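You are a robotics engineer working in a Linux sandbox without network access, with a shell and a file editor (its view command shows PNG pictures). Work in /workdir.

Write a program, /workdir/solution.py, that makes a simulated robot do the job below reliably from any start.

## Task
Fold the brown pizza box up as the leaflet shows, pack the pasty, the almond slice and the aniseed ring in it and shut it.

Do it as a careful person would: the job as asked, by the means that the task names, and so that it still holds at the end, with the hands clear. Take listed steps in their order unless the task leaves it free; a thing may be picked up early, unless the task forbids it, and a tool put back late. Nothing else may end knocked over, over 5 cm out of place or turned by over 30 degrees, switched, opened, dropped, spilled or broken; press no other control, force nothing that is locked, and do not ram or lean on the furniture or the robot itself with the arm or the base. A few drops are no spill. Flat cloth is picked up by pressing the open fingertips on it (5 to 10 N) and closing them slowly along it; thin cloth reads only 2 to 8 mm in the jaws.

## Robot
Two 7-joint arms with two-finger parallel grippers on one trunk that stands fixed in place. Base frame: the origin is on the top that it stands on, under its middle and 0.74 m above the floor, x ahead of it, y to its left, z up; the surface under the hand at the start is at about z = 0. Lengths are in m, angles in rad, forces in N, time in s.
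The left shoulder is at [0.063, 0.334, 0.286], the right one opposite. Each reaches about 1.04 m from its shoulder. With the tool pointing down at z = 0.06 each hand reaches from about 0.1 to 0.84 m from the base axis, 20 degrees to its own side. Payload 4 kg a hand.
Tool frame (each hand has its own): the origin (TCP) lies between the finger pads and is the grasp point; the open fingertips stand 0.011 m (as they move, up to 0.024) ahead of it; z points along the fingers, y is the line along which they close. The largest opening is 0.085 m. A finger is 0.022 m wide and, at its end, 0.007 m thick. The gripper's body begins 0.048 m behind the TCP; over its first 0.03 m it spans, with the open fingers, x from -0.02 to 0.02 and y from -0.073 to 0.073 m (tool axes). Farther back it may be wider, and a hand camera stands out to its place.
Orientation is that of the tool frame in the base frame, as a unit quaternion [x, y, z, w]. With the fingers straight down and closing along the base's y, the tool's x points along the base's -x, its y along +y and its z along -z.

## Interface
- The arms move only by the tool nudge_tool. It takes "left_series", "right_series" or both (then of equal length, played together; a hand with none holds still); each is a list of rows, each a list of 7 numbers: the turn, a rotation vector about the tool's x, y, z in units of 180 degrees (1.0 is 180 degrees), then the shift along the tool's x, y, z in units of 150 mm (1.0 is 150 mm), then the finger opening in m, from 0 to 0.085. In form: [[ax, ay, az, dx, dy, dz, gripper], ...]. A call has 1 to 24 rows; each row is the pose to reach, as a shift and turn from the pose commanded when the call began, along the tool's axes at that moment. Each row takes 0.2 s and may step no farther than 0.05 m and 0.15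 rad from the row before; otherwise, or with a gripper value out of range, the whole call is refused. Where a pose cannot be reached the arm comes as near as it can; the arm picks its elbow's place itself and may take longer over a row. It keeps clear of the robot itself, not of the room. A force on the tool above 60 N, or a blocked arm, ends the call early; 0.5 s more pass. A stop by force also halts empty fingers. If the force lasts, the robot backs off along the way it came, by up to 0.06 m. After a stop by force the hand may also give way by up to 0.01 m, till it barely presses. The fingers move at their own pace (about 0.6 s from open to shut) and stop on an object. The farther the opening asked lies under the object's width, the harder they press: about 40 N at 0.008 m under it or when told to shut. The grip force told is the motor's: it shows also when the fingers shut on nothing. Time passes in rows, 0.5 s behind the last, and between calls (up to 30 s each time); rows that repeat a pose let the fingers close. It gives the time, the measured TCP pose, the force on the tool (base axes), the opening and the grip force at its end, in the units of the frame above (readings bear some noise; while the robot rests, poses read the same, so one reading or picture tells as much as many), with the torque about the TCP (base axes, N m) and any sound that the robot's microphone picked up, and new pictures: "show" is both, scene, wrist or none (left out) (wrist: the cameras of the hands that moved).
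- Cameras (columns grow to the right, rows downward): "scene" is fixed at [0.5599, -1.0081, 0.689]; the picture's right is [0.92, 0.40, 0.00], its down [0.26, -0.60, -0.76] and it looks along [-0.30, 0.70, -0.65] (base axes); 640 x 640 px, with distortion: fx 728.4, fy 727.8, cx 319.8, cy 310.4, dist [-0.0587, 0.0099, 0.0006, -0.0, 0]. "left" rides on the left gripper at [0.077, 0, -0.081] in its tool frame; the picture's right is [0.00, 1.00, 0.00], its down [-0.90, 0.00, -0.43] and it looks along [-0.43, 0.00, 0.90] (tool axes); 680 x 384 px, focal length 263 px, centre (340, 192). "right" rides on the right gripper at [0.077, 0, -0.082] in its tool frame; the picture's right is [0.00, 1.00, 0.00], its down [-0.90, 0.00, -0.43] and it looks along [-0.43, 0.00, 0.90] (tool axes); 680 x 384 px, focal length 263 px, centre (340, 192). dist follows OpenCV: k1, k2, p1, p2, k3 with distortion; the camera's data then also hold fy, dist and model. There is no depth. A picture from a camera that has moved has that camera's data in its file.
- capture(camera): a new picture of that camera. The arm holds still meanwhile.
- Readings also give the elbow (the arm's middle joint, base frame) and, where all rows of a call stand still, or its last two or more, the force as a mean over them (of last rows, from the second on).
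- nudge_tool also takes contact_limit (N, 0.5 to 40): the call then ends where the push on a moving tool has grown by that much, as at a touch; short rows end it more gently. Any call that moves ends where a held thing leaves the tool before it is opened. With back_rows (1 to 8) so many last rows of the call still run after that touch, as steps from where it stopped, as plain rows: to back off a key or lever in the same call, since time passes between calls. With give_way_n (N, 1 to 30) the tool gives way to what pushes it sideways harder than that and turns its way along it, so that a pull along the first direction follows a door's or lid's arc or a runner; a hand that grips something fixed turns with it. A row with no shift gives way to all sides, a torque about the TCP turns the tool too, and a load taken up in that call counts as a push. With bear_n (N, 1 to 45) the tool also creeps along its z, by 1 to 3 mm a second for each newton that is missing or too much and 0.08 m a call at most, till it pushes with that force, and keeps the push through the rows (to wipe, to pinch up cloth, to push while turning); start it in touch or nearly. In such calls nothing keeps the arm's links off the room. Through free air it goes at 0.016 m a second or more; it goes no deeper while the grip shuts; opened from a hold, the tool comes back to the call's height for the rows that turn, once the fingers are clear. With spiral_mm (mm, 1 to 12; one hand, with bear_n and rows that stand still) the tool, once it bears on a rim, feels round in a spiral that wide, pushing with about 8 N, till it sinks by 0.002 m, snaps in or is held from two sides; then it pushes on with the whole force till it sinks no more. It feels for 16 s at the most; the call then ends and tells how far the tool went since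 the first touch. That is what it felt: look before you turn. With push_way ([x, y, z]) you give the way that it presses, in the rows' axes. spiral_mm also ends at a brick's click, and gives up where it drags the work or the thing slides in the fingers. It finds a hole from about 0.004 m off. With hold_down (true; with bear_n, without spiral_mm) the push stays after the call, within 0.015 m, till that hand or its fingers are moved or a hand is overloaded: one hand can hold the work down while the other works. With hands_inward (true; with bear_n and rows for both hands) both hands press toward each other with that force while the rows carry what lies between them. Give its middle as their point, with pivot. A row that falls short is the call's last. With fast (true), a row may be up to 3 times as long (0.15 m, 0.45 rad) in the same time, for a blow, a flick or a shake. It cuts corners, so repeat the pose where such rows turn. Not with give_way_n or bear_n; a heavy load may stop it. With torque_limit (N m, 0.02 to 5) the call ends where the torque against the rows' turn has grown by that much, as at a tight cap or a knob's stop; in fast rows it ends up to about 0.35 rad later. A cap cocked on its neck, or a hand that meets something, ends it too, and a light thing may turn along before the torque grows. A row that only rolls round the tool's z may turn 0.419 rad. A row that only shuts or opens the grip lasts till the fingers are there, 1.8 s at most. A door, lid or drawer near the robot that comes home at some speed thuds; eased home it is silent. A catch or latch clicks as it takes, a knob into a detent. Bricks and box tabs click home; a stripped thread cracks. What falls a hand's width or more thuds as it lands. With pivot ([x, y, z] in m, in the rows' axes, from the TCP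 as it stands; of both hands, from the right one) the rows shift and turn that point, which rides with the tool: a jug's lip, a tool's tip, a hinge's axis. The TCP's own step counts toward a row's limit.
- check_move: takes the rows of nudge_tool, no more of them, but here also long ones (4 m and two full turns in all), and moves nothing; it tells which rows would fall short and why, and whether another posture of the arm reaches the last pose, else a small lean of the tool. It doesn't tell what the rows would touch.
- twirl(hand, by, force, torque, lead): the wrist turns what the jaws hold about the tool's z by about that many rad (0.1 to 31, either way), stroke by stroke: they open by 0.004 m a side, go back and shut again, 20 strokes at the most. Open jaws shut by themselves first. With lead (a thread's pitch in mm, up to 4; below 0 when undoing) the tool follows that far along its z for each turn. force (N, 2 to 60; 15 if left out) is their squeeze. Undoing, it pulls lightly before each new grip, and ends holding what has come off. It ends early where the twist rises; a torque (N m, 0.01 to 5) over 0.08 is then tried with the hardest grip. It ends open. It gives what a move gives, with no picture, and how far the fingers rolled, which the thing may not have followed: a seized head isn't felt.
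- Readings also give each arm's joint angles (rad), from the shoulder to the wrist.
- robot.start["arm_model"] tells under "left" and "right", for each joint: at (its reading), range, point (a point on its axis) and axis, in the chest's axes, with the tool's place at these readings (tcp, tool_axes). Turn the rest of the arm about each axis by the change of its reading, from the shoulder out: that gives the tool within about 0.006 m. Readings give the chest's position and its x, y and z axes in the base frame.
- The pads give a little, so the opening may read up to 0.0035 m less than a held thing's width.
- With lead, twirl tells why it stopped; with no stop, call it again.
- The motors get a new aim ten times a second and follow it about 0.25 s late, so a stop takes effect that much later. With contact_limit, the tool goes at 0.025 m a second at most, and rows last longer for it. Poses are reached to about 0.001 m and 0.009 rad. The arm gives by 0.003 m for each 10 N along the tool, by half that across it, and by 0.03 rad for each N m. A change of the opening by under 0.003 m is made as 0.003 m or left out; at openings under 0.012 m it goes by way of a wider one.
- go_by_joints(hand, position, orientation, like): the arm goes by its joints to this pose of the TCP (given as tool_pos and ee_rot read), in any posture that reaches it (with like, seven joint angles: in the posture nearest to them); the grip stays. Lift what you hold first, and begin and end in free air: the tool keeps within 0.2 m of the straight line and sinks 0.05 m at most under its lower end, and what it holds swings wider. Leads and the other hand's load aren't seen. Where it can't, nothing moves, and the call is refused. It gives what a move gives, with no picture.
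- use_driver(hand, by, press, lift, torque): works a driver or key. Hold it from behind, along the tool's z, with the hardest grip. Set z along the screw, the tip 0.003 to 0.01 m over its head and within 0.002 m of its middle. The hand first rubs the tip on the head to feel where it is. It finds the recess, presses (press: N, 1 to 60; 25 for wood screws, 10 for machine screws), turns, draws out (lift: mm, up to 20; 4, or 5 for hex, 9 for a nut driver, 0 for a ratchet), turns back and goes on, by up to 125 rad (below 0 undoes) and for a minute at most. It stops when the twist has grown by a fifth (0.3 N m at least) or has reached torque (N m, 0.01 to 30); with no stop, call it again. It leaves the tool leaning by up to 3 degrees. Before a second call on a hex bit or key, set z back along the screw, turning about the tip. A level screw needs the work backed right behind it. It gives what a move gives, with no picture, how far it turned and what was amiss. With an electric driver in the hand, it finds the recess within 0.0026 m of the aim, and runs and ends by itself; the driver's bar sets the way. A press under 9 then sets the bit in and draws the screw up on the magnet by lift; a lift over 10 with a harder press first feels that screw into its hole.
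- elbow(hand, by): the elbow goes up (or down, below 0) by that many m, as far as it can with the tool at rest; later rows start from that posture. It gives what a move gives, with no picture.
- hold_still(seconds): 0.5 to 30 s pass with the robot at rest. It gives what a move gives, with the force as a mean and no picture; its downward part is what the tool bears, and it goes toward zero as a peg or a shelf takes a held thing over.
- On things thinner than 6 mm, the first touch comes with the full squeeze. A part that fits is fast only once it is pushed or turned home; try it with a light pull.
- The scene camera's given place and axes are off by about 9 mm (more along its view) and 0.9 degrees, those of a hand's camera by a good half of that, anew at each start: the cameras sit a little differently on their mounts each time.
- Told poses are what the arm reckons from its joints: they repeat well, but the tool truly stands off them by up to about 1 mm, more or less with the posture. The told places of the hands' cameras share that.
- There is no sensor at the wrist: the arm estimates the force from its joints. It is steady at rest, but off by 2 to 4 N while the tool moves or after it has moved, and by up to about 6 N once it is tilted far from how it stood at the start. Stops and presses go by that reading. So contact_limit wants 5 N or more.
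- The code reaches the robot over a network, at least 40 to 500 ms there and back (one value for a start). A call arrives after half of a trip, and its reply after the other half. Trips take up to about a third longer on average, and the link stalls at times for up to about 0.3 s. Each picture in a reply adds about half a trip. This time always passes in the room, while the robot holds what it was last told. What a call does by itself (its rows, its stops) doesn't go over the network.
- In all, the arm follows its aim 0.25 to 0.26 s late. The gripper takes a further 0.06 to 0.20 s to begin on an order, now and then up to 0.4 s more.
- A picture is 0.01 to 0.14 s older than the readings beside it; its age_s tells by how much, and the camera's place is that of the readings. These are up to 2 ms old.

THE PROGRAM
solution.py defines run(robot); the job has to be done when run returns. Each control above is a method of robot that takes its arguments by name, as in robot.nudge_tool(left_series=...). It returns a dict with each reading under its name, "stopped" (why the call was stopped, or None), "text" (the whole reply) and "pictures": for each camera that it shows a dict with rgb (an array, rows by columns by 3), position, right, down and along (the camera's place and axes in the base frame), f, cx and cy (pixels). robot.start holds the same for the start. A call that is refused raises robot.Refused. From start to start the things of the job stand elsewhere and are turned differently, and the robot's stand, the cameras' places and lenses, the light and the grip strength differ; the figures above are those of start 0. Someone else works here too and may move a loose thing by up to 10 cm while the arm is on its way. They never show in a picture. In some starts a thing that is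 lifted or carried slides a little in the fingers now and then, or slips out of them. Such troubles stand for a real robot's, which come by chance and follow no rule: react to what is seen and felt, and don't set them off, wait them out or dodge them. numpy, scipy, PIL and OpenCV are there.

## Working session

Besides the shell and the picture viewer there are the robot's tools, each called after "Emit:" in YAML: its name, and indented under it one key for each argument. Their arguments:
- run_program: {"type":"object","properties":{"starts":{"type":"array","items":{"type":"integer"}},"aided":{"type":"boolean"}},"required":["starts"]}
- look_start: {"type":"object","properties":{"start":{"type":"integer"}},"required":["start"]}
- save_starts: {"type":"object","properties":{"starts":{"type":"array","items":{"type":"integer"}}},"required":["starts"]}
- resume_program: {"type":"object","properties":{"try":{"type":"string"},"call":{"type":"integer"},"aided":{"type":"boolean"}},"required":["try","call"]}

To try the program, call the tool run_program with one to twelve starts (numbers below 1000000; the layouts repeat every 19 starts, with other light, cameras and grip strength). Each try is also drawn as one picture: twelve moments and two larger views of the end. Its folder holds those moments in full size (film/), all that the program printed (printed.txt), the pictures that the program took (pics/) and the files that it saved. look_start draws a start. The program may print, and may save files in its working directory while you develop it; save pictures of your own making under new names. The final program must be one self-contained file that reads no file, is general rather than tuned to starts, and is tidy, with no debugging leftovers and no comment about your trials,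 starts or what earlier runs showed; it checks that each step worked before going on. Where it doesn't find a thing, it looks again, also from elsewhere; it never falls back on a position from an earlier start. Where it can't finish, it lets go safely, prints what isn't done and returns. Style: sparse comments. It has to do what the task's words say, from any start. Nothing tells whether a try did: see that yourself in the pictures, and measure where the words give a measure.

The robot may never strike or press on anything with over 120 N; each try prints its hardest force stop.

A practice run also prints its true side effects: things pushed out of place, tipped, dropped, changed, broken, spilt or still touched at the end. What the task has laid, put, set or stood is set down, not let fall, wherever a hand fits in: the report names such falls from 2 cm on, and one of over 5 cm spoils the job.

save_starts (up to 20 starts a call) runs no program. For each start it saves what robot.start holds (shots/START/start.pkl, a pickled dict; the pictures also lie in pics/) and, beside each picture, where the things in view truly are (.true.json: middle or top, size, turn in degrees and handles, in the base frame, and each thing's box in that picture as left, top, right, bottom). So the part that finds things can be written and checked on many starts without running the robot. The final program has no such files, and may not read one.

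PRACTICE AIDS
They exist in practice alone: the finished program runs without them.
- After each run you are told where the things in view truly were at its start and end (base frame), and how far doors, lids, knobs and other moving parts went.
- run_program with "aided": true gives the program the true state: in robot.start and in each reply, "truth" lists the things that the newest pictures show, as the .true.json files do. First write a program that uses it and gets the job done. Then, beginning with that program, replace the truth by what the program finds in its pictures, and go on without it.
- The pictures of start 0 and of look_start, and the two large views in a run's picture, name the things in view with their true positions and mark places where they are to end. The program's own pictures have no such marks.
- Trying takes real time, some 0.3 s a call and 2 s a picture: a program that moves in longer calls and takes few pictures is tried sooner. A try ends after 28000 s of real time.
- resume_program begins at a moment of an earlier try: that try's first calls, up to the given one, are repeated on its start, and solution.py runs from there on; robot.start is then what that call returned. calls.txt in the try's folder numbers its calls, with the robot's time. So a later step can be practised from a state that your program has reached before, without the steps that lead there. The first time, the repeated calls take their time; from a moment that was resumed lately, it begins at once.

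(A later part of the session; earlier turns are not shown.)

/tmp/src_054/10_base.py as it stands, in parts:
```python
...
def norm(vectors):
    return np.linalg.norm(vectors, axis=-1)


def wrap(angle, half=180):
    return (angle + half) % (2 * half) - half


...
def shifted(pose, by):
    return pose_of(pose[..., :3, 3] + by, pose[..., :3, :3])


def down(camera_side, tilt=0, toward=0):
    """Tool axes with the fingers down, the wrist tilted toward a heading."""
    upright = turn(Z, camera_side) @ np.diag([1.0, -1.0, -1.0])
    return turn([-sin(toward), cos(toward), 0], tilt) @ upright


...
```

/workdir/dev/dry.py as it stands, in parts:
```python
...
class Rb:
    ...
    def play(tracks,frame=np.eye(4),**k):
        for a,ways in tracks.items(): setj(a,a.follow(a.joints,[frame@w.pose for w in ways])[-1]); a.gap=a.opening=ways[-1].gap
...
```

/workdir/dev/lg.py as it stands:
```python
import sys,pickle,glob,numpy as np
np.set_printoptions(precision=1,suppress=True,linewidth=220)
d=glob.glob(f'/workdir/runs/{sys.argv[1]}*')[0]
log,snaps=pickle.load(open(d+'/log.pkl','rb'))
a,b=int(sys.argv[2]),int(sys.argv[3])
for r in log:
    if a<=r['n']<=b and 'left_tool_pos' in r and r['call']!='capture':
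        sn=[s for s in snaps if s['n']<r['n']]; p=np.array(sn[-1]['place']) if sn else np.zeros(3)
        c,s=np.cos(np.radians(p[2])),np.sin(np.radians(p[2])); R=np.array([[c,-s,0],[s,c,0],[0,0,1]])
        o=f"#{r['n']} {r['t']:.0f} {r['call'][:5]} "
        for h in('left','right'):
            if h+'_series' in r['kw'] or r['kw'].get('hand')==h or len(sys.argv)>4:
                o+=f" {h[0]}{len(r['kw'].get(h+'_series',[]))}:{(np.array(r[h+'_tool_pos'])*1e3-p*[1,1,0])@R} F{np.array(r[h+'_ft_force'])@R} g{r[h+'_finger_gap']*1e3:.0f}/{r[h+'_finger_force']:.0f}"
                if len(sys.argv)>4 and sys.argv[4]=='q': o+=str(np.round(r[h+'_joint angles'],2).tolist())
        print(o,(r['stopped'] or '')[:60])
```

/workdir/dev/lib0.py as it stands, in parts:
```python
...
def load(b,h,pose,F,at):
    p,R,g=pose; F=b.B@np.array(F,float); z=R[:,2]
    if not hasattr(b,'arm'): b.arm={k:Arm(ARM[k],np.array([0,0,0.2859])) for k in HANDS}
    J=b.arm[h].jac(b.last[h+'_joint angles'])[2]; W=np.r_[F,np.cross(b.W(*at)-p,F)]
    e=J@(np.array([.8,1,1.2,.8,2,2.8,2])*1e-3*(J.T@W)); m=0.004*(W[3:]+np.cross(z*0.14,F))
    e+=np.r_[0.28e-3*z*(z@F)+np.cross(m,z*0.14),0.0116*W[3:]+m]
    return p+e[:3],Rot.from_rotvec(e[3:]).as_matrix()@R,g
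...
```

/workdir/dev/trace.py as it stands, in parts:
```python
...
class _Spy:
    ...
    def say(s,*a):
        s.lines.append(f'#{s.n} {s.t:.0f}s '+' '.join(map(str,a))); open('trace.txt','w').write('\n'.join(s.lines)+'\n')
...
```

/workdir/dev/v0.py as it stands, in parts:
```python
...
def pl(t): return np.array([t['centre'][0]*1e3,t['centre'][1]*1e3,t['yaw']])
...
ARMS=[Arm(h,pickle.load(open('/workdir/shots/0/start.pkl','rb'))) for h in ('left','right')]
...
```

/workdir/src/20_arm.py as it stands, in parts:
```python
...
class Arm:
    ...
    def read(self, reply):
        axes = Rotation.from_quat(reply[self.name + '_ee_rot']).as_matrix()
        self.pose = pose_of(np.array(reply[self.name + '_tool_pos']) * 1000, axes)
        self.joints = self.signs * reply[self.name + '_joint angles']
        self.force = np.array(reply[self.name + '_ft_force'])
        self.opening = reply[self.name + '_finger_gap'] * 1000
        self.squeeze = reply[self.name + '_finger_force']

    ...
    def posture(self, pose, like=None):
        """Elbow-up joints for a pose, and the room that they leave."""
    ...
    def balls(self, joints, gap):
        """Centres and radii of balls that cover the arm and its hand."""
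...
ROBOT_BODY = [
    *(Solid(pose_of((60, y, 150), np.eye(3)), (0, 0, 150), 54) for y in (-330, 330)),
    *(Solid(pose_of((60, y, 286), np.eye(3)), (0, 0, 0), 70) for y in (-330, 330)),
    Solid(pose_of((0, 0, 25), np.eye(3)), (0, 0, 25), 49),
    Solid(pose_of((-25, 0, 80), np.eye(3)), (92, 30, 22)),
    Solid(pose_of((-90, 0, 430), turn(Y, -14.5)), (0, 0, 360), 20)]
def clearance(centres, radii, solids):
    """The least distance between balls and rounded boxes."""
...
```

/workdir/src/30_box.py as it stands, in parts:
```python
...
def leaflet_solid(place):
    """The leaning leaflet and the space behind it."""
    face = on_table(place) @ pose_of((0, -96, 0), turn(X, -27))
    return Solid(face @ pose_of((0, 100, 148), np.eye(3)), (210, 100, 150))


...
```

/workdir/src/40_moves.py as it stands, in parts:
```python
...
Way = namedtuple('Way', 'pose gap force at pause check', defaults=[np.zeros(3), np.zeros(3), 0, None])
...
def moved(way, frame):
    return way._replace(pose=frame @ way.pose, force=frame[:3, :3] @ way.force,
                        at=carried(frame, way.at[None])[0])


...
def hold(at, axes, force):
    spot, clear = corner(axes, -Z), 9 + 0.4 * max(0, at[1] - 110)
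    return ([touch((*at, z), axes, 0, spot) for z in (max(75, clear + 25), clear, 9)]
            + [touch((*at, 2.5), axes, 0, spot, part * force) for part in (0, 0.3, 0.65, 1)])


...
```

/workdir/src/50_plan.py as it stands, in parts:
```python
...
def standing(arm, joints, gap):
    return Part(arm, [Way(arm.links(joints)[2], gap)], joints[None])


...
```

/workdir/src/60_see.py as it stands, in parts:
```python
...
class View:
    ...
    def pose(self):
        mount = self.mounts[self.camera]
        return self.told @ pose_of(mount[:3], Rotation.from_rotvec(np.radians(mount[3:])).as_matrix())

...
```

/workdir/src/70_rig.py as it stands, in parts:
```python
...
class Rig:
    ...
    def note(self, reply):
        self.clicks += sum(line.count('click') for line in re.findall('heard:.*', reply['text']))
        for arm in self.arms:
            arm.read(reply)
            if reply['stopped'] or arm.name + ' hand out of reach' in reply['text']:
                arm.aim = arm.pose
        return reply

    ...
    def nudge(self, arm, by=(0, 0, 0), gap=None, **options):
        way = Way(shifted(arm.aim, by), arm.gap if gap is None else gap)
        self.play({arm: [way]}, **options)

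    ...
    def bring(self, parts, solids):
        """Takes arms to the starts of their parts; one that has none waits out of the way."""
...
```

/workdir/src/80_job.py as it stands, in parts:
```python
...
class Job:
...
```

View /workdir/runs/055_start17/film.png

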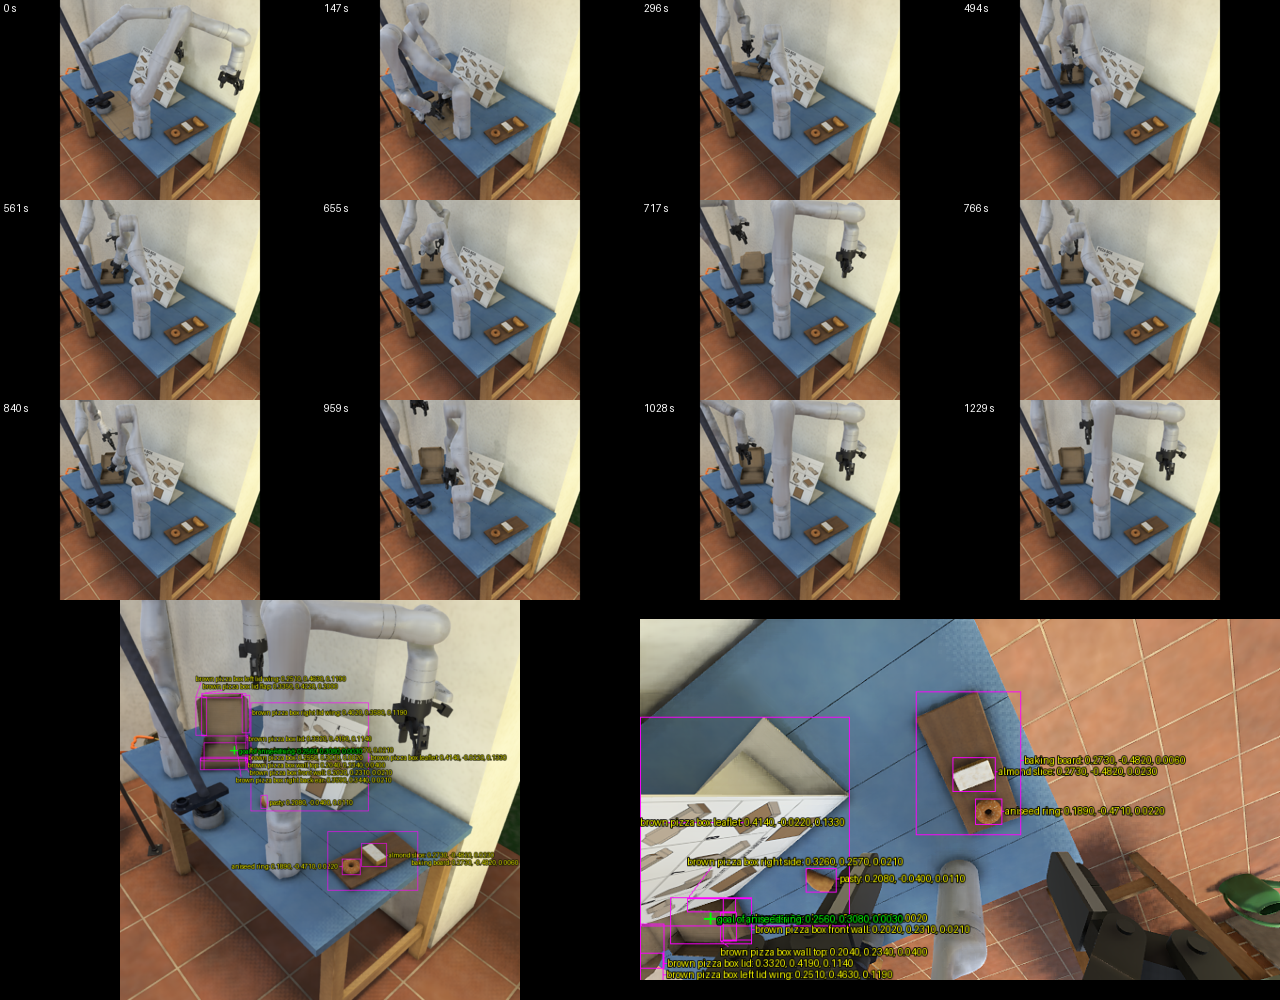

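```bash
cd /workdir; cat > dev/moved.py <<'EOF'
# leaflet/board moves, with each arm's least clearance to it during the calls since it was last seen
exec(open('/workdir/dev/v0.py').read())
np.set_printoptions(precision=0)
for d in sorted(glob.glob('/workdir/runs/'+sys.argv[1])):
    log,snaps=pickle.load(open(d+'/log.pkl','rb')); M=[l for l in log if 'left_joint angles' in l]
    for name,solid in (('leaflet',leaflet_solid),('baking board',board_solid)):
        last=None
        for l in log:
            if not (t:=l['truth'].get(name)): continue
            if last is not None and norm(wrap(pl(t)-last))>2:
                out=[]
                for a,b in zip(M,M[1:]):
                    if seen<b['n']<=l['n']:
                        for arm in ARMS:
                            arm.read(a); q=arm.joints; arm.read(b); c=clearance(*arm.balls(np.linspace(q,arm.joints,40),arm.opening),[solid(last)]); out.append(f"#{b['n']}{b['call'][:2]} {arm.name[0]}{c.min():.0f}@{c.argmin()}")
                print(d.split('/')[-1],name,l['n'],last,wrap(pl(t)-last),*out[-6:])
            last,seen=pl(t),l['n']
EOF
python dev/moved.py '05[345]_*'; python dev/lg.py 055_start17 394 402 q | cut -c1-260;  cat src/20_arm.py | sed -n '1,60p'
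```

```text
053_start3 leaflet 329 [ 451. -109.  -34.] [15. 19. -4.] #329nu l169@0 #329nu r113@39
054_start10 leaflet 428 [ 454.   55. -103.] [-3. 39. -6.] #428nu l273@0 #428nu r-25@16
055_start17 leaflet 399 [412. -47. -89.] [ 2. 25.  8.] #394nu l362@39 #394nu r65@0 #398go l124@22 #398go r90@0 #399go l279@39 #399go r49@17
#394 863 nudge  l0:[-10.2 279.3 170.4] F[-0.1 -2.9 -1.4] g0/18[-0.92, 0.64, -0.03, 1.62, -0.46, 1.32, 1.62] r9:[ 15.9 -48.9 100.8] F[ 0.2  0.5 -2.4] g0/18[1.18, 0.68, -0.01, 1.9, -1.99, 0.19, -0.9] 
#398 874 go_by  l0:[  65.1 -124.5  480.2] F[ 2.8 -1.1 -1.6] g0/18[0.69, -0.15, -0.03, 1.44, -0.01, 1.85, 0.02] r0:[ 15.1 -48.1 101. ] F[ 0.2  0.5 -2.2] g0/19[1.17, 0.68, -0.02, 1.9, -1.99, 0.19, -0.9] 
#399 877 go_by  l0:[  65.1 -124.4  480.1] F[ 2.2 -1.4 -0.6] g0/19[0.69, -0.15, -0.03, 1.44, -0.0, 1.85, 0.02] r0:[ 190.2 -261.8  207.2] F[ 1.   1.4 -2.1] g0/19[0.42, 0.22, 0.02, 2.36, -1.23, 0.8, -0.75] 
#400 882 go_by  l0:[  65.1 -124.4  480.1] F[ 2.2 -1.4 -0.5] g0/18[0.69, -0.15, -0.03, 1.44, -0.0, 1.85, 0.02] r0:[ 392.3 -605.9  208.8] F[-0.1 -1.1 -0.1] g0/19[-0.42, -0.15, 0.04, 2.34, 0.0, 0.95, -0.59] 
#401 883 nudge  l0:[  65.1 -124.4  480.1] F[ 2.2 -1.5 -0.5] g0/18[0.69, -0.15, -0.03, 1.44, -0.0, 1.85, 0.02] r1:[ 392.3 -605.7  208.7] F[ 0.1 -0.9 -0.4] g85/0[-0.42, -0.15, 0.04, 2.34, 0.0, 0.95, -0.6] 
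# ---------------------------------------------------------------- arms

UPPER_ARM, FOREARM, HAND = 420.8, 314.3, 309.5
CAMERA = np.array([77, 0, -81.5])
JOINT_SIGNS = {'left': (-1, 1, 1, 1, 1, 1, 1), 'right': (1, 1, -1, 1, -1, 1, -1)}
JOINT_GIVE = np.array([0.8, 1, 1.2, 0.8, 2, 2.8, 2]) / 1000  # rad for each N m
LONGEST_LEAD = 31  # an arm that lags its aim by much more counts as blocked


class Arm:
    """One arm's kinematics and what it was last told."""

    def __init__(self, name, start):
        points = (np.array(start['arm_model'][name]['point']) + start['chest position']) * 1000
        self.name = name
        self.shoulder = np.array([*points[0, :2], points[1, 2]])
        self.signs = np.array(JOINT_SIGNS[name])
        self.read(start)
        self.aim, self.gap = self.pose, min(self.opening, 85)
        heading = np.degrees(np.arctan2(*(self.pose[:2, 3] - self.shoulder[:2])[::-1]))
        self.rests = self.posture(np.array([
            pose_of((*self.shoulder[:2] + out * ray(heading + aside), height), down(heading + aside))
            for aside in (0, 20, -20, 40, -40, 65, -65, 90, -90) for out, height in ((330, 370), (240, 480))]))[0]

    def read(self, reply):
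        axes = Rotation.from_quat(reply[self.name + '_ee_rot']).as_matrix()
        self.pose = pose_of(np.array(reply[self.name + '_tool_pos']) * 1000, axes)
        self.joints = self.signs * reply[self.name + '_joint angles']
        self.force = np.array(reply[self.name + '_ft_force'])
        self.opening = reply[self.name + '_finger_gap'] * 1000
        self.squeeze = reply[self.name + '_finger_force']

    def links(self, joints):
        """Elbow, wrist, tool pose and joint axes."""
        frames, frame = [], np.eye(3)
        for i in range(7):
            frame = frame @ turn((Z, Y)[i % 2], np.degrees(joints[..., i]))
            frames.append(frame)
        elbow = self.shoulder + UPPER_ARM * frames[1][..., 2]
        wrist = elbow + FOREARM * frames[3][..., 2]
        tool = pose_of(wrist + HAND * frame[..., 2], frame * [-1, -1, 1])
        return elbow, wrist, tool, [f[..., 2 - i % 2] for i, f in enumerate(frames)]

    def posture(self, pose, like=None):
        """Elbow-up joints for a pose, and the room that they leave."""
        wrist = pose[..., :3, 3] - HAND * pose[..., :3, 2] - self.shoulder
        span = norm(wrist)
        heading = np.arctan2(wrist[..., 1], wrist[..., 0])
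        bend = np.arccos(np.clip((span ** 2 - UPPER_ARM ** 2 - FOREARM ** 2)
                                 / (2 * UPPER_ARM * FOREARM), -1, 1))
        lift = (np.arctan2(norm(wrist[..., :2]), wrist[..., 2])
                - np.arctan2(FOREARM * np.sin(bend), UPPER_ARM + FOREARM * np.cos(bend)))
        forearm = turn(Z, np.degrees(heading)) @ turn(Y, np.degrees(lift + bend))
        rest = np.swapaxes(forearm, -1, -2) @ (pose[..., :3, :3] * [-1, -1, 1])
        swing = wrap(np.arctan2(rest[..., 1, 2], rest[..., 0, 2]), np.pi / 2)
        twist = np.arctan2(rest[..., 1, 0] - rest[..., 0, 1], rest[..., 0, 0] + rest[..., 1, 1])
        if like is None:
            flip = abs(wrap(twist - swing, np.pi)) > np.pi - abs(swing)
            swing = wrap(swing + np.pi * flip, np.pi)
            roll = wrap(twist - swing, np.pi)
```

```bash
cd /workdir; sed -n '/STEP lead the wings/,$p' runs/055_start7/trace.txt | grep -v "pre \|look\|EXC" | cut -c1-130 | head -14; for s in 2 7 9 14 15 18 19 20 22 23; do echo == $s; grep -B3 "EXC in\|REFUSED\|stopped\|reach" runs/055_start$s/trace.txt | grep -v "^--\|look .* 400\|True\|EXC in confirm\|lid shut\|lid=8" | cut -c1-170 | head -12; done
```

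```text
#445 1086s STEP lead the wings into the box r:at[126. 134.] tilt22@-42 cam4 l:at[-125.  133.] tilt22@138 cam4
#457 1108s     True [ 376.9 -386.7  307.5] err[-0.7  0.5  0.1] bw=85 lid=64 rw=87 lw=87
#457 1108s     True [ 376.9 -386.7  307.5] err[-0.7  0.5  0.1] bw=85 lid=64 rw=87 lw=87
#457 1108s STEP press the lid shut r:at[ 0. -5.] tilt0@-180 cam90
#468 1136s     False [ 376.3 -387.7  308. ] err[-0.7 -0.2  0.5] bw=92(91) lid=83(91)
#472 1143s     False [ 376.7 -387.4  307.8] err[-0.3  0.1  0.3] bw=90 lid=82(91)
#476 1147s     True [ 376.6 -387.3  307.8] err[-0.4  0.2  0.3] bw=90 lid=82(91) rw=87 lw=87
#476 1147s STEP press the lid shut r:at[ 0. -5.] tilt0@-180 cam180
#487 1171s     False [ 377.  -387.5  307.5] err[ 0.3  0.  -0.1] bw=91 lid=85(91)
#491 1180s     False [ 376.7 -386.9  307.8] err[-0.   0.6  0.2] bw=89 lid=83(91)
#495 1184s     True [ 376.7 -387.   307.8] err[-0.   0.5  0.2] bw=89 lid=82(91) rw=87 lw=87
#495 1184s STEP press the lid shut r:at[ 0. -5.] tilt18@45 cam179
#506 1205s     False [ 376.7 -387.5  307.5] err[-0.1  0.  -0.1] bw=91 lid=84(91)
#510 1213s     False [ 376.7 -387.   307.8] err[-0.1  0.5  0.2] bw=89(91) lid=83(91)
== 2
#400 879s    grip 36.6 2.8
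#406 890s   look right 290 alm2.00e[ 0.6 -0.5] ani0.96
#409 895s   look right 290 ani1.84e[ 1. -2.] ani1.64e[ 1.3 -2.5]
#421 926s   ! stopped in row 5 (right hand): the held thing left the tool; the commanded pose is now the measured one
== 7
== 9
== 14
#329 692s SLIDE
#329 692s     [ 240.7 -428.2    0.5] err[-0.1 -0.4 -0.1] 
#329 692s STEP fold up the back wall l:at[  0. 304.] tilt44@90 cam180 r:at[ 13. -43.] tilt38@-60 cam-60
#333 715s REFUSED go_by_joints it found no way there; nothing moved
#388 851s    grip 36.5 3.7
#393 861s   look right 290 alm2.00e[-1.  -0.7] ani0.85
#396 865s   look right 290 ani1.87e[-1.8 -3.1] ani1.40e[-5.5 -1.8]
#407 896s   ! stopped in row 5 (right hand): the held thing left the tool; the commanded pose is now the measured one
== 15
#189 488s     False [ 312.6 -480.2   99.1] err[ 0.4  0.8 -0.3] fw=50(52) wt=50(43) iw=20(6)
#194 507s     False [ 311.7 -480.1   99.1] err[-0.6  0.9 -0.3] fw=53 wt=31(43) iw=19(6)
#194 507s   EXC in attempt Failed('could not roll in the front wall')
#389 975s PACK
#389 975s   look right 290 pas1.77e[ 2.9 -1.1] alm2.00e[-0.5  1.5] ani1.82e[0.2 0.4] pas1.39e[ 4.2 -1.9]
#397 1000s   EXC in carry Failed('the pasty has moved')
#402 1004s     pre [ 324.6 -496.4    2.6] err[ 0.4  0.2 -0.4] bw=48 lid=28(30) rw=53 lw=47(52)
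#402 1004s   look right 290 pas1.94e[ 0.4 -0.5] alm1.96e[0.3 2.6] ani1.70e[-0.8 -0.9] pas1.21e[ 2.2 -2.7]
#411 1030s   ! stopped in row 20 (right hand): the force on the tool changed by as much as was asked; the commanded pose now lies on the row's line, as far along as 
#411 1030s   EXC in carry Failed("stopped in row 20 (right hand): the force on the tool changed by as much as was asked; the commanded pose now lies on the row's line, as
#416 1032s     pre [ 324.6 -495.7    2.9] err[ 0.3  0.8 -0.2] bw=48(46) lid=28(30) rw=52 lw=48
#416 1032s   look right 290 pas1.91e[ 1.  -0.6] alm1.99e[-0.1  1.9] ani1.75e[-0.5 -0.2] pas1.40e[ 0.  -2.3]
== 18
== 19
#365 726s SLIDE
#380 763s     pre [ 367.5 -367.6  328.5] err[-0.7 -1.4  0.2] bw=43(45) lid=33(28) rw=50 lw=46
#380 763s     [ 367.5 -367.6  328.5] err[-0.7 -1.4  0.2]  pas1.75e[1.5 0.1]
#395 798s   ! stopped in row 5 (right hand): the held thing left the tool; the commanded pose is now the measured one
#398 803s    grip 34.5 3.6
#403 812s   look right 290 pas1.94e[-1.9  0.5] alm0.38 ani0.81
#406 815s   look right 290 alm2.00e[0.1 0.5] ani1.80e[-0.1 -0.4] alm1.49e[ 0.6 -1.4]
#421 848s   ! stopped in row 2 (right hand): the held thing left the tool; the commanded pose is now the measured one
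#422 850s    grip 36.2 3.1
#423 851s   ! stopped in row 2 (right hand): the held thing left the tool; the commanded pose is now the measured one
#423 851s   EXC in carry Failed('a pastry slipped from the fingers')
#428 853s     pre [ 368.2 -366.5  328.5] err[-0.  -0.2  0.2] bw=46 lid=29 rw=50 lw=46
== 20
#383 759s    grip 36.2 4.1
#388 769s   look right 290 alm2.00e[-0.1 -1.1] ani0.97
#391 772s   look right 290 ani1.75e[ 0.6 -0.1] ani1.44e[-0.9 -2.6]
#404 811s   ! stopped in row 5 (right hand): the held thing left the tool; the commanded pose is now the measured one
#405 812s   ! stopped in row 1 (right hand): the held thing left the tool; the commanded pose is now the measured one
#407 815s   ! stopped in row 5 (right hand): the held thing left the tool; the commanded pose is now the measured one
== 22
#46 147s     False [ 289.2 -461.7   31.4] err[1.5 0.6 0.1] rs=-4(0) rfe=-33(-0) rbe=-36(0)
#51 160s     False [ 288.7 -461.7   31.2] err[ 1.   0.6 -0.1] rs=5(0) rbe=-19(0)
#51 160s   EXC in attempt Failed('could not fold up the right side')
#76 210s     False [ 287.  -462.6   30. ] err[1.7 0.9 0.1] rs=-4(0) rfe=-33(-0) rbe=-35(0)
#81 223s     False [ 286.1 -462.7   29.8] err[ 0.9  0.8 -0.1] rs=4(0) rbe=-21(0)
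#81 223s   EXC in attempt Failed('could not fold up the right side')
#106 273s     False [ 282.9 -463.6   28.6] err[ 0.9  0.9 -0.1] rs=3(0) rfe=-27(-0) rbe=-35(0)
#111 286s     False [ 282.7 -463.8   28.4] err[ 0.7  0.7 -0.3] rs=4(0) rbe=-18(0)
#111 286s   EXC in attempt Failed('could not fold up the right side')
#136 336s     False [ 280.1 -464.9   26.7] err[ 1.6  1.1 -0.1] rs=3(7) rfe=-34(-0) rbe=-35(0)
#141 349s     False [ 279.9 -465.    26.7] err[ 1.4  1.  -0. ] rs=9(7) rbe=-25(0)
#141 349s   EXC in attempt Failed('could not fold up the right side')
== 23
```

```bash
cd /workdir; grep "STEP fold up the .* side" runs/055_start22/trace.txt | cut -c1-170; python dev/hold.py '05[345]_*' ' side' 14;  python dev/hold.py '05[345]_*' 'up the front|flap|off the table' 5; python dev/lg.py 055_start22 36 43 a | cut -c1-170; grep "STEP roll in" runs/055_start15/trace.txt | cut -c1-170;  python dev/lg.py 055_start15 180 186 | cut -c1-170; grep -B2 "STEP roll in" runs/055_start15/trace.txt | cut -c1-170 | head -2
```

```text
#24 99s STEP fold up the right side r:at[133. -25.] tilt13@-68 cam-91 l:at[13. 43.] tilt38@60 cam-30 [0.0 6N] [1.9 12N] [0.6 13N] [9.4 -0N]
#55 163s STEP fold up the right side r:at[133. -25.] tilt13@-68 cam-91 l:at[13. 43.] tilt38@60 cam-30 [-0.0 5N] [1.7 12N] [1.1 12N] [9.7 -1N]
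#85 226s STEP fold up the right side r:at[133. -25.] tilt5@-0 cam-90 l:at[13. 43.] tilt38@60 cam-30 [0.3 7N] [2.0 11N] [1.5 12N] [10.3 -1N]
#115 289s STEP fold up the right side r:at[133.   0.] tilt13@-68 cam-91 l:at[ 0. 50.] tilt38@90 cam180 [0.3 6N] [1.9 13N] [0.7 14N] [9.4 -1N]
#145 352s STEP fold up the right side r:at[133.   0.] tilt13@-68 cam-91 l:at[ 0. 50.] tilt38@90 cam180 [0.0 3N] [2.3 13N] [1.0 14N] [-0.5 18N]
#179 449s STEP fold up the left side r:at[-133.  -25.] tilt5@-180 cam-90 l:at[22. 25.] tilt38@30 cam30 [0.4 5N] [-0.5 16N] [0.1 16N] [-1.1 20N]
055_start22 right side [-7.  3. 25.] [-7.  3. 24.] w[14. -2. -1.] FAIL
055_start22 right side [-5.  3. 25.] [-5.  2. 25.] w[13. -2. -2.] FAIL
055_start22 right side [-7.  3. 26.] [-7.  2. 26.] w[14. -1. -2.] ok
055_start22 right side [-4.  3. 26.] [-6.  3. 27.] w[12. -3.  0.] FAIL
055_start22 right side [-4.  4. 27.] [-4.  3. 27.] w[12. -3.  1.] FAIL
054_start11 right side [-6. -0. 27.] [-6. -1. 27.] w[14. -2.  0.] ok
055_start23 left side [ 4.  1. 28.] [ 4.  1. 28.] w[-13.   0.   1.] ok
054_start12 left side [ 7.  2. 29.] [ 6.  2. 29.] w[-13.  -1.   2.] ok
055_start18 left side [ 5.  0. 29.] [ 5.  0. 29.] w[-15.  -3.  -1.] ok
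055_start20 right side [-5.  3. 30.] [-5.  3. 30.] w[15. -1.  0.] ok
053_start5 left side [ 8. -2. 30.] [ 8. -2. 30.] w[-13.  -1.   1.] ok
055_start19 right side [-2.  3. 30.] [-2.  3. 31.] w[12. -1.  1.] ok
053_start3 right side [-5. -3. 30.] [-5. -3. 31.] w[16.  2.  1.] ok
055_start15 left side [ 6.  0. 31.] [ 6. -0. 31.] w[-13.  -1.   2.] ok
[25. 25. 26. 26. 27. 27. 28. 29. 29. 30. 30. 30. 30. 31. 31. 31. 31. 32. 32. 32. 32. 32. 32. 33. 33. 33. 33. 33. 33. 33. 34. 34. 34. 34. 34. 34. 34. 35. 35. 35. 35. 35. 35. 36. 36. 36. 36. 36. 36. 36. 37. 37. 37. 37.
 38. 38.]
[]
055_start22 the table [ 1. -1. 21.] [ 1. -1. 21.] w[ 0. 11.  2.] ok
055_start17 the flap [ 0.  1. 22.] [ 0. -1. 23.] w[ 1. 14. -1.] FAIL
054_start2 the table [ 1. -5. 22.] [ 1. -5. 22.] w[-2. 10. -1.] ok
054_start6 the table [-1. -2. 23.] [-1. -2. 23.] w[ 0. 12.  1.] ok
055_start10 the table [ 0. -7. 23.] [ 1. -7. 23.] w[ 1. 11.  1.] ok
[21. 22. 22. 23. 23. 23. 24. 24. 24. 25. 25. 25. 26. 26. 27. 27. 27. 27. 27. 27. 27. 27. 28. 28. 28. 28. 28. 28. 28. 28. 29. 29. 29. 29. 29. 29. 29. 29. 29. 30. 30. 30. 30. 30. 30. 31. 31. 32. 33. 33. 34. 34. 34. 35.
 35. 36. 36. 38. 38. 38. 38. 39. 39. 41. 41. 42. 42. 42. 42. 42. 42. 42. 43. 43.]
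['055_start23 the table [ 1. -1. 27.] [ 0. -1. 28.] w[-1. 10.  4.] FAIL']
#36 125 nudge  l0:[18.  51.6 22.7] F[-4.3  2.5 24.8] g0/26 r4:[102.3 -17.7  23.4] F[-0.3  1.   6. ] g61/1 
#37 127 nudge  l0:[17.8 51.6 22.7] F[-4.3  2.3 24.6] g0/26 r4:[ 93.1 -18.3  23.6] F[12.2 -1.6 -1.4] g62/7 
#38 128 nudge  l0:[17.5 51.7 22.7] F[-4.6  2.5 24.7] g0/26 r1:[ 92.5 -18.5  23.3] F[13.3 -2.1 -2. ] g62/7 
#39 133 nudge  l0:[16.1 51.4 22.6] F[-5.9  3.1 25.2] g0/26 r24:[ 36.  -17.3  45.3] F[ 0.5  0.2 -1.8] g60/0 
#40 135 nudge  l0:[16.1 51.4 22.6] F[-5.7  3.1 25.2] g0/25 r3:[ 23.2 -15.5  30. ] F[ 0.4 -0.6 -0.3] g60/0 
#41 140 nudge  l0:[16.2 51.5 22.6] F[-5.6  3.1 25.2] g0/26 r24:[ 27.2 -15.6  34.9] F[-0.9 -0.1 -1.5] g60/0 
#42 145 nudge  l0:[16.3 51.4 22.6] F[-5.5  3.1 25.1] g0/25 r17:[ 76.2 -17.7  91.2] F[ 0.   0.8 -1.8] g60/0 
#43 147 nudge  l9:[17.2 52.3 98.1] F[-0.1  1.   0.6] g0/26 r0:[ 76.2 -17.9  90.5] F[ 0.2  0.8 -1.8] g60/0 
#168 442s STEP roll in the front wall r:at[   0. -178.] tilt16@-130 cam178 l:at[25.  0.] tilt38@-0 cam0 g39.5 g39.5
#198 511s STEP roll in the front wall r:at[   0. -178.] tilt7@-90 cam180 l:at[25.  0.] tilt38@-0 cam0 g9.2 g9.2
#180 471 nudge  r24:[  6.6 -83.9  33. ] F[0.6 1.6 4.6] g40/3 
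#181 472 nudge  r1:[  6.4 -84.   33. ] F[0.6 1.1 4.6] g40/4 
#182 475 nudge  r11:[  6.4 -84.1  33. ] F[0.8 1.  4.5] g40/4 
#183 477 nudge  l2:[30.8  0.5 28. ] F[-1.2 -0.6  2.1] g0/15 r2:[  6.5 -83.   34. ] F[-1.3 -0.2  1.5] g39/4 
#184 483 nudge  r1:[  5.8 -84.1  35.1] F[-1.3 -2.6  1.7] g58/0 
#185 486 nudge  r3:[  6.1 -83.8  97.9] F[-0.4 -0.5  0.1] g52/0 
#186 488 nudge  l3:[31.1  0.7 99.4] F[-1.5 -0.7  1. ] g0/20 
#168 442s     True [ 320.3 -478.4   99.2] err[-1.2  0.9 -0.3] fw=38
#168 442s     True [ 320.3 -478.4   99.2] err[-1.2  0.9 -0.3] fw=38
```

```bash
cd /workdir; cat dev/build.sh; cat > dev/x5.py <<'EOF'
def run(robot):
    job=Job(robot); rig=job.rig; L,R=job.arms; job.place=np.array([291,-461,33.]); robot.say('GO')
    ways=[moved(w,job.frame) for w in hold(np.array([13,43.]),down(-30,38,60),-35*Z)]
    unknown=ROBOT_BODY+[leaflet_solid((451,-109,-34))]
    rig.nudge(R,100*Z)
    rig.bring([standing(L,L.posture(ways[0].pose)[0],0)],unknown)
    def sh(tag,r=None): robot.say(tag,L.pose[:3,3],'lead',L.aim[:3,3]-L.pose[:3,3],'F',L.force,(r['text'].split('left_tool_pos')[0][:300] if r else ''))
    rig.play({L:ways}); sh('held')
    way=L.aim[:3,:3].T@(L.aim[:3,3]-L.pose[:3,3]); way/=norm(way)
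    still=[[0,0,0,0,0,0,0]]
    r=rig.note(robot.nudge_tool(left_series=still*12,bear_n=40,hold_down=True,push_way=way.tolist())); sh('bear',r)
    for i in range(2):
        r=rig.note(robot.nudge_tool(right_series=[[0,0,0,0,0,-0.01*k,0.05] for k in range(10)])); sh('other',r)
    r=rig.note(robot.nudge_tool(left_series=still*3)); sh('still',r)
    up=L.aim[:3,:3].T@Z/150
    for i in range(5):
        r=rig.note(robot.nudge_tool(left_series=[[0,0,0,*(10*up),0]]*3)); sh('up',r)
    L.aim=L.pose
    rig.play({L:ways}); sh('held')
    d=L.aim[:3,3]-L.pose[:3,3]; d/=norm(d)
    try:
        for i in range(9): rig.play({L:[Way(shifted(L.aim,2.5*d),0,pause=0.6)]}); sh('lead')
    except Failed as e: sh(str(e))
EOF
sh dev/build.sh dev/x5.py
```

```text
cd /workdir; cat src/*.py "$@" dev/trace.py > solution.py
```

Emit:
run_program:
  starts: [22]
  aided: true

```text
start 22: the program ran to its end; ended at 52 s after 19 calls; force stops 0; side effects: bake box is still touched; picture: runs/056_start22/film.png
truly, at the start (base frame, m): brown pizza box middle [0.291, -0.461, 0.002], turned 33.0 degrees; pasty middle [0.532, -0.587, 0.023], turned -30.0 degrees; brown pizza box inside top [0.29, -0.46, 0.003], turned 33.0 degrees; almond slice middle [0.573, -0.514, 0.023], turned -30.0 degrees; aniseed ring middle [0.615, -0.44, 0.022], turned -30.0 degrees; brown pizza box leaflet middle [0.451, -0.109, 0.133], turned -34.0 degrees; brown pizza box right front ear middle [0.44, -0.498, 0.002], turned to 0.0 degrees (shut 90.0, open 0.0); brown pizza box right side middle [0.38, -0.404, 0.002], turned to 0.0 degrees (shut 90.0, open 0.0); brown pizza box front wall middle [0.351, -0.555, 0.002], turned to -0.0 degrees (shut 90.0, open 0.0); brown pizza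 box wall top middle [0.363, -0.573, 0.002], turned to 0.0 degrees (shut 90.0, open 0.0); brown pizza box inner wall middle [0.375, -0.592, 0.002], turned to 0.0 degrees (shut 90.0, open 0.0); baking board middle [0.573, -0.514, 0.006], turned -30.0 degrees; brown pizza box right back ear middle [0.32, -0.312, 0.002], turned to 0.0 degrees (shut 90.0, open 0.0); brown pizza box left front ear middle [0.263, -0.612, 0.002], turned to 0.0 degrees (shut 90.0, open 0.0); brown pizza box back wall middle [0.231, -0.368, 0.002], turned to -0.0 degrees (shut 90.0, open 0.0); brown pizza box left side middle [0.202, -0.519, 0.002], turned to 0.0 degrees (shut 90.0, open 0.0)
truly, at the end (base frame, m): brown pizza box middle [0.291, -0.462, 0.002], turned 33.0 degrees; pasty middle [0.532, -0.587, 0.023], turned -30.0 degrees; brown pizza box inside top [0.29, -0.461, 0.003], turned 33.0 degrees; almond slice middle [0.573, -0.514, 0.023], turned -30.0 degrees; aniseed ring middle [0.615, -0.44, 0.022], turned -30.0 degrees; brown pizza box back wall middle [0.231, -0.369, 0.002], turned to 0.0 degrees (shut 90.0, open 0.0); brown pizza box right side middle [0.379, -0.405, 0.002], turned to 0.2 degrees (shut 90.0, open 0.0); brown pizza box right back ear middle [0.32, -0.312, 0.002], turned to 0.4 degrees (shut 90.0, open 0.0); brown pizza box left side middle [0.202, -0.519, 0.002], turned to 0.1 degrees (shut 90.0, open 0.0); brown pizza box left back ear middle [0.142, -0.427, 0.002], turned to 0.4 degrees (shut 90.0, open 0.0); brown pizza box front wall middle [0.351, -0.555, 0.002], turned to 0.0 degrees (shut 90.0, open 0.0); brown pizza box lid middle [0.174, -0.28, 0.002], turned to -0.0 degrees (shut 90.0, open 0.0); brown pizza box right lid wing middle [0.253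, -0.226, 0.002], turned to 0.0 degrees (shut 90.0, open 0.0); brown pizza box right front ear middle [0.44, -0.499, 0.002], turned to -0.0 degrees (shut 90.0, open 0.0); brown pizza box wall top middle [0.363, -0.574, 0.002], turned to -0.0 degrees (shut 90.0, open 0.0); brown pizza box left lid wing middle [0.091, -0.33, 0.002], turned to 0.0 degrees (shut 90.0, open 0.0)
truly, parts that move: brown pizza box right front ear turns from 90 (shut) to 0 (open) degrees: 0 at the start, 0 to 0 on the way, -0 at the end; brown pizza box right side turns from 90 (shut) to 0 (open) degrees: 0 at the start, 0 to 0.2 on the way, 0.2 at the end; brown pizza box front wall turns from 90 (shut) to 0 (open) degrees: -0 at the start, -0 to -0 on the way, 0 at the end; brown pizza box wall top turns from 90 (shut) to 0 (open) degrees: 0 at the start, 0 to 0 on the way, -0 at the end; brown pizza box inner wall turns from 90 (shut) to 0 (open) degrees: 0 at the start, 0 to 0 on the way, 0 at the end; brown pizza box right back ear turns from 90 (shut) to 0 (open) degrees: 0 at the start, 0 to 0.4 on the way, 0.4 at the end; brown pizza box left front ear turns from 90 (shut) to 0 (open) degrees: 0 at the start, 0 to 0 on the way, 0 at the end; brown pizza box back wall turns from 90 (shut) to 0 (open) degrees: -0 at the start, -0 to 0.2 on the way, 0 at the end
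```

```bash
cd /workdir; grep -v "^t:\|^$" runs/056_start22/trace.txt | cut -c1-330
```

```text
#0 0s GO
#5 24s held [ 278.2 -408.4   22.7] lead [ -4.6   7.5 -26.5] F [-1.1  6.4 28.7] 
#6 28s   ! stopped in row 12 (left hand): the arm was blocked (hand on something outside); the commanded pose is now the measured one
#6 28s bear [ 278.  -408.1   23.6] lead [0. 0. 0.] F [-2.5  3.5  3.4] t: 27.9
#7 31s other [ 278.  -408.2   23.5] lead [0.  0.1 0.1] F [-2.2  3.4  3.9] t: 31.1
#8 34s other [ 278.  -408.2   23.5] lead [0.  0.1 0.1] F [-2.2  3.2  4. ] t: 34.0
#9 35s still [ 278.  -408.2   23.5] lead [0.  0.1 0.1] F [-2.3  3.2  3.8] t: 35.4
#10 37s up [ 277.8 -407.8   31.8] lead [ 0.2 -0.3 -8.2] F [-1.9  2.1  1.6] t: 36.8
#11 38s up [ 277.5 -408.5   42.5] lead [  0.5   0.4 -18.9] F [-1.8  1.7  1.5] t: 38.2
#12 40s up [ 277.9 -407.8   52.1] lead [  0.1  -0.3 -28.5] F [-1.4  1.9  1. ] t: 39.6
#13 41s up [ 277.8 -407.5   62.4] lead [  0.2  -0.6 -38.8] F [-1.2  1.5  0.9] t: 41.1
#14 42s up [ 277.5 -408.8   72.4] lead [  0.5   0.7 -48.8] F [-0.7  2.1  1.1] t: 42.5
#15 45s held [ 277.6 -407.7   22.6] lead [ -4.3   7.3 -26.3] F [-2.5  6.2 28.7] 
#16 47s lead [ 277.6 -407.7   22.5] lead [ -4.6   7.9 -28.5] F [-2.6  5.6 30.5] 
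#17 48s lead [ 277.6 -407.7   22.5] lead [ -5.    8.6 -30.9] F [-3.1  7.1 33. ] 
#18 50s lead [ 277.6 -407.6   22.5] lead [ -5.4   9.2 -33.3] F [-3.1  7.6 36. ] 
#19 52s   ! stopped in row 4 (left hand): the arm was blocked (hand on something outside); the commanded pose is now the measured one
#19 52s stopped in row 4 (left hand): the arm was blocked (hand on something outside); the commanded pose is now the measured one [ 277.5 -407.2   23.8] lead [0. 0. 0.] F [-1.5  2.7  2.6] 
```

```bash
cd /workdir
cat > /tmp/a.py <<'EOF'
exec(open('/workdir/dev/v0.py').read())
np.set_printoptions(precision=1)
L=[]
for d in sorted(glob.glob('/workdir/runs/055_*')):
    log,snaps=pickle.load(open(d+'/log.pkl','rb'))
    L.append(max(norm(l['aims'][h][0][:3,3]-np.array(l[h+'_tool_pos'])*1e3) for l in log if 'aims' in l for h in('left','right')))
print(np.array(L))
_s=scan_folds
def scan_folds(*a): r=_s(*a); print('scan',r['back wall'],r['lid']); return r
sys.argv=['','055_start7:468','055_start7:472','054_start5:527']
exec(open('/workdir/dev/mr.py').read().split('\n',2)[2])
EOF
python /tmp/a.py | cut -c1-200
```

```text
[30.1 31.2 30.5 31.9 28.6 30.2 30.9 30.5 30.1 28.4 30.8 23.7]
scan 90 91
055_start7:468 468 3 True [ 376.3 -387.7  308. ] doubt 0.19 misfit 0.000 0.000 [inf, 0.0, 0.0]
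   true [ 377.  -387.5  -52.5] {'lid': (83, 91)}
scan 90 91
055_start7:472 472 2 True [ 376.7 -387.4  307.8] doubt 0.22 misfit 0.000 0.000 [0.0, 0.0]
   true [ 377.  -387.5  -52.5] {'lid': (82, 91)}
scan 90 91
054_start5:527 527 3 True [ 348.1 -347.5   59.2] doubt 0.16 misfit 0.000 0.000 [inf, 0.0, 0.0]
   true [ 347.  -347.5   59.5] {'right wing': (92, 87), 'lid': (84, 91), 'left wing': (95, 87), 'flap': (100, 93)}
```

View /tmp/o.png

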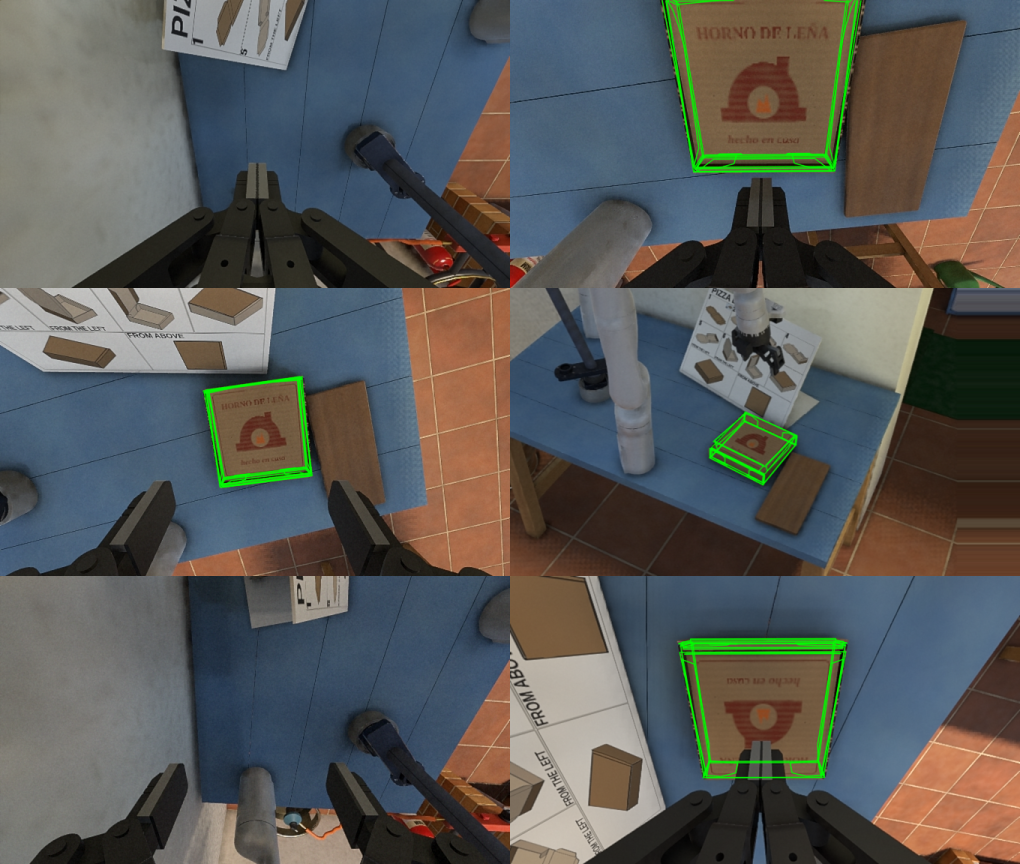

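```bash
cd /workdir; cat > dev/fd.py <<'EOF'
import sys,pickle,numpy as np
np.set_printoptions(precision=1,suppress=True,linewidth=220)
log,snaps=pickle.load(open(f'/workdir/runs/{sys.argv[1]}/log.pkl','rb'))
for l in log:
    if int(sys.argv[2])<=l['n']<=int(sys.argv[3]) and l['call']!='capture':
        t=[v for k,v in l['truth'].items() if k.startswith(sys.argv[4])]
        print(l['n'],np.array(l['right_tool_pos'])*1e3,l['right_ft_force'],l['right_finger_gap'],l['right_finger_force'],t and (t[0]['centre'],t[0]['yaw']),(l['stopped'] or '')[8:50])
EOF
python dev/fd.py 055_start15 393 397 pasty; python dev/fd.py 055_start15 408 412 pasty; echo; python dev/fd.py 055_start19 417 424 alm; grep -h "grip " runs/055_*/trace.txt | awk '{print $4"/"$5}' | tr '\n' ' '; sed -n '/^#428/,/STEP lead/p' runs/055_start19/trace.txt | cut -c1-150;  sed -n '/^#416/,/STEP lead/p' runs/055_start15/trace.txt | cut -c1-150
```

```text
394 [ 511.3 -551.2  191.1] [0.3, -1.4, 0.4] 0.0647 0.1 ([0.618, -0.518, 0.023], 135.0) 
395 [ 620.6 -519.1   92.4] [-0.6, 1.5, 1.3] 0.0647 0.0 ([0.592, -0.532, 0.023], 137.0) 
396 [ 621.  -519.4   57.5] [1.2, 1.0, 0.7] 0.0647 0.2 ([0.592, -0.532, 0.023], 137.0) 
408 [ 592.2 -532.8   97. ] [1.1, 0.6, -0.8] 0.044 0.1 ([0.592, -0.532, 0.023], 137.0) 
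409 [ 592.4 -532.7   62.3] [-0.2, 1.3, 0.2] 0.044 0.0 ([0.592, -0.532, 0.023], 137.0) 
411 [ 593.7 -531.6   47.8] [1.9, 1.2, 4.8] 0.0493 0.1 ([0.592, -0.532, 0.023], 137.0) in row 20 (right hand): the force on the t
412 [ 593.8 -531.8   47.8] [2.4, 0.7, 4.5] 0.0493 0.6 ([0.592, -0.532, 0.023], 137.0) 

417 [ 499.3 -468.1   37.6] [0.6, -1.7, 0.0] 0.0381 1.5 ([0.499, -0.468, 0.023], -28.0) 
418 [ 499.2 -468.1   37.4] [0.2, -1.6, -0.2] 0.0381 0.8 ([0.499, -0.468, 0.023], -28.0) 
419 [ 499.2 -468.2   37.4] [0.2, -1.6, -0.1] 0.0376 1.9 ([0.499, -0.468, 0.023], -28.0) 
420 [ 499.2 -468.2   37.4] [0.2, -1.7, -0.2] 0.0376 2.5 ([0.499, -0.468, 0.023], -28.0) 
421 [ 499.2 -468.2   37.4] [0.0, -2.1, -0.2] 0.0376 2.5 ([0.499, -0.468, 0.023], -28.0) in row 2 (right hand): the held thing left
422 [ 499.2 -468.2   37.6] [0.1, -2.1, -0.3] 0.0376 3.1 ([0.499, -0.468, 0.023], -28.0) 
423 [ 499.  -468.5   74.5] [1.7, 0.2, 3.3] 0.0355 0.1 ([0.499, -0.468, 0.023], -28.0) in row 2 (right hand): the held thing left
424 [ 499.1 -468.5   74.5] [-0.6, -0.9, 0.2] 0.0355 0.1 ([0.499, -0.468, 0.023], -28.0) 
35.2/3.5 36.5/3.7 49.5/3.4 35.2/3.0 35.9/3.5 49.8/3.0 34.8/3.1 34.1/3.9 35.8/3.7 49.8/3.5 34.5/3.6 36.2/3.1 36.2/3.2 51.2/3.0 35.5/5.5 36.6/2.8 50.2/2.9 34.8/3.0 36.2/4.1 50.5/3.5 35.2/2.9 36.2/3.0 50.9/5.0 34.8/3.3 36.6/2.8 50.5/4.5 35.2/3.0 36.5/2.8 51.6/3.0 34.5/2.8 36.9/3.3 51.6/3.4 #428 853s     pre [ 368.2 -366.5  328.5] err[-0.  -0.2  0.2] bw=46 lid=29 rw=50 lw=46
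#428 853s   look right 290 alm2.00e[-0.6 -0.7] ani1.83e[ 0.1 -0.3] alm1.53e[ 0.4 -2.2]
#445 888s   ! stopped in row 5 (right hand): the held thing left the tool; the commanded pose is now the measured one
#446 888s    grip 36.2 3.2
#451 897s   look right 290 alm2.00e[-0.4  0.8] ani0.92
#454 900s   look right 290 ani1.80e[ 0.6 -0.6] ani1.68e[ 1.5 -1.6]
#466 929s    grip 51.2 3.0
#471 937s   look right 290 ani1.90e[-0.4  0.1]
#474 940s     False [ 368.2 -366.5  328.5] err[-0.  -0.2  0.2] bw=46 lid=29 rw=50 lw=46
#474 940s STEP lead the wings into the box r:at[126. 138.] tilt22@-42 cam4 l:at[-128.  139.] tilt47@112 cam11
#416 1032s     pre [ 324.6 -495.7    2.9] err[ 0.3  0.8 -0.2] bw=48(46) lid=28(30) rw=52 lw=48
#416 1032s   look right 290 pas1.91e[ 1.  -0.6] alm1.99e[-0.1  1.9] ani1.75e[-0.5 -0.2] pas1.40e[ 0.  -2.3]
#425 1057s   ! stopped in row 20 (right hand): the force on the tool changed by as much as was asked; the commanded pose now lies on the row's line, a
#425 1057s   EXC in carry Failed("stopped in row 20 (right hand): the force on the tool changed by as much as was asked; the commanded pose now lies o
#430 1060s     pre [ 324.6 -495.7    2.9] err[ 0.4  0.8 -0.2] bw=49(46) lid=27(30) rw=51 lw=48
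#430 1060s   look right 290 pas1.93e[ 0.7 -1.2] alm1.97e[-0.2  1.2] ani1.73e[-0.2  0.2] pas1.38e[ 1.2 -3.2]
#439 1084s   ! stopped in row 19 (right hand): the force on the tool changed by as much as was asked; the commanded pose now lies on the row's line, a
#439 1084s   EXC in carry Failed("stopped in row 19 (right hand): the force on the tool changed by as much as was asked; the commanded pose now lies o
#444 1086s     pre [ 324.6 -496.1    2.8] err[ 0.3  0.4 -0.3] bw=49(46) lid=27(30) rw=52 lw=48
#444 1086s   look right 290 pas1.92e[ 1.8 -1.2] alm2.00e[0.  1.9] ani1.73e[0.  0.5] pas1.39e[ 1.6 -3.6]
#461 1131s    grip 35.2 3.0
#466 1142s   look right 290 pas1.76e[-0.3  0.6] alm0.46 ani0.93
#469 1146s   look right 290 alm1.97e[-0.1  1.7] ani1.79e[0.8 0.3] alm1.48e[ 1.6 -0.3]
#484 1191s   ! stopped in row 5 (right hand): the held thing left the tool; the commanded pose is now the measured one
#486 1194s    grip 35.9 3.5
#491 1205s   look right 290 alm1.98e[0.5 1.6] ani0.90
#494 1209s   look right 290 ani1.80e[0.8 1.2] ani1.53e[-1.  -2.5]
#508 1258s   ! stopped in row 5 (right hand): the held thing left the tool; the commanded pose is now the measured one
#511 1264s    grip 49.8 3.0
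#516 1275s   look right 290 ani1.98e[-0.8 -0.4]
#519 1280s     False [ 324.6 -496.1    2.8] err[ 0.3  0.4 -0.3] bw=49(46) lid=27(30) rw=52 lw=48(52)
#519 1280s SLIDE
#531 1318s     pre [ 354.1 -421.8  -69.4] err[-0.5 -0.7 -0.6] bw=45 lid=30 rw=52 lw=48(52)
#531 1318s     [ 354.1 -421.8  -69.4] err[-0.5 -0.7 -0.6] 
#531 1318s STEP lead the wings into the box r:at[126. 132.] tilt16@-0 cam0 l:at[-127.  133.] tilt22@138 cam4
```

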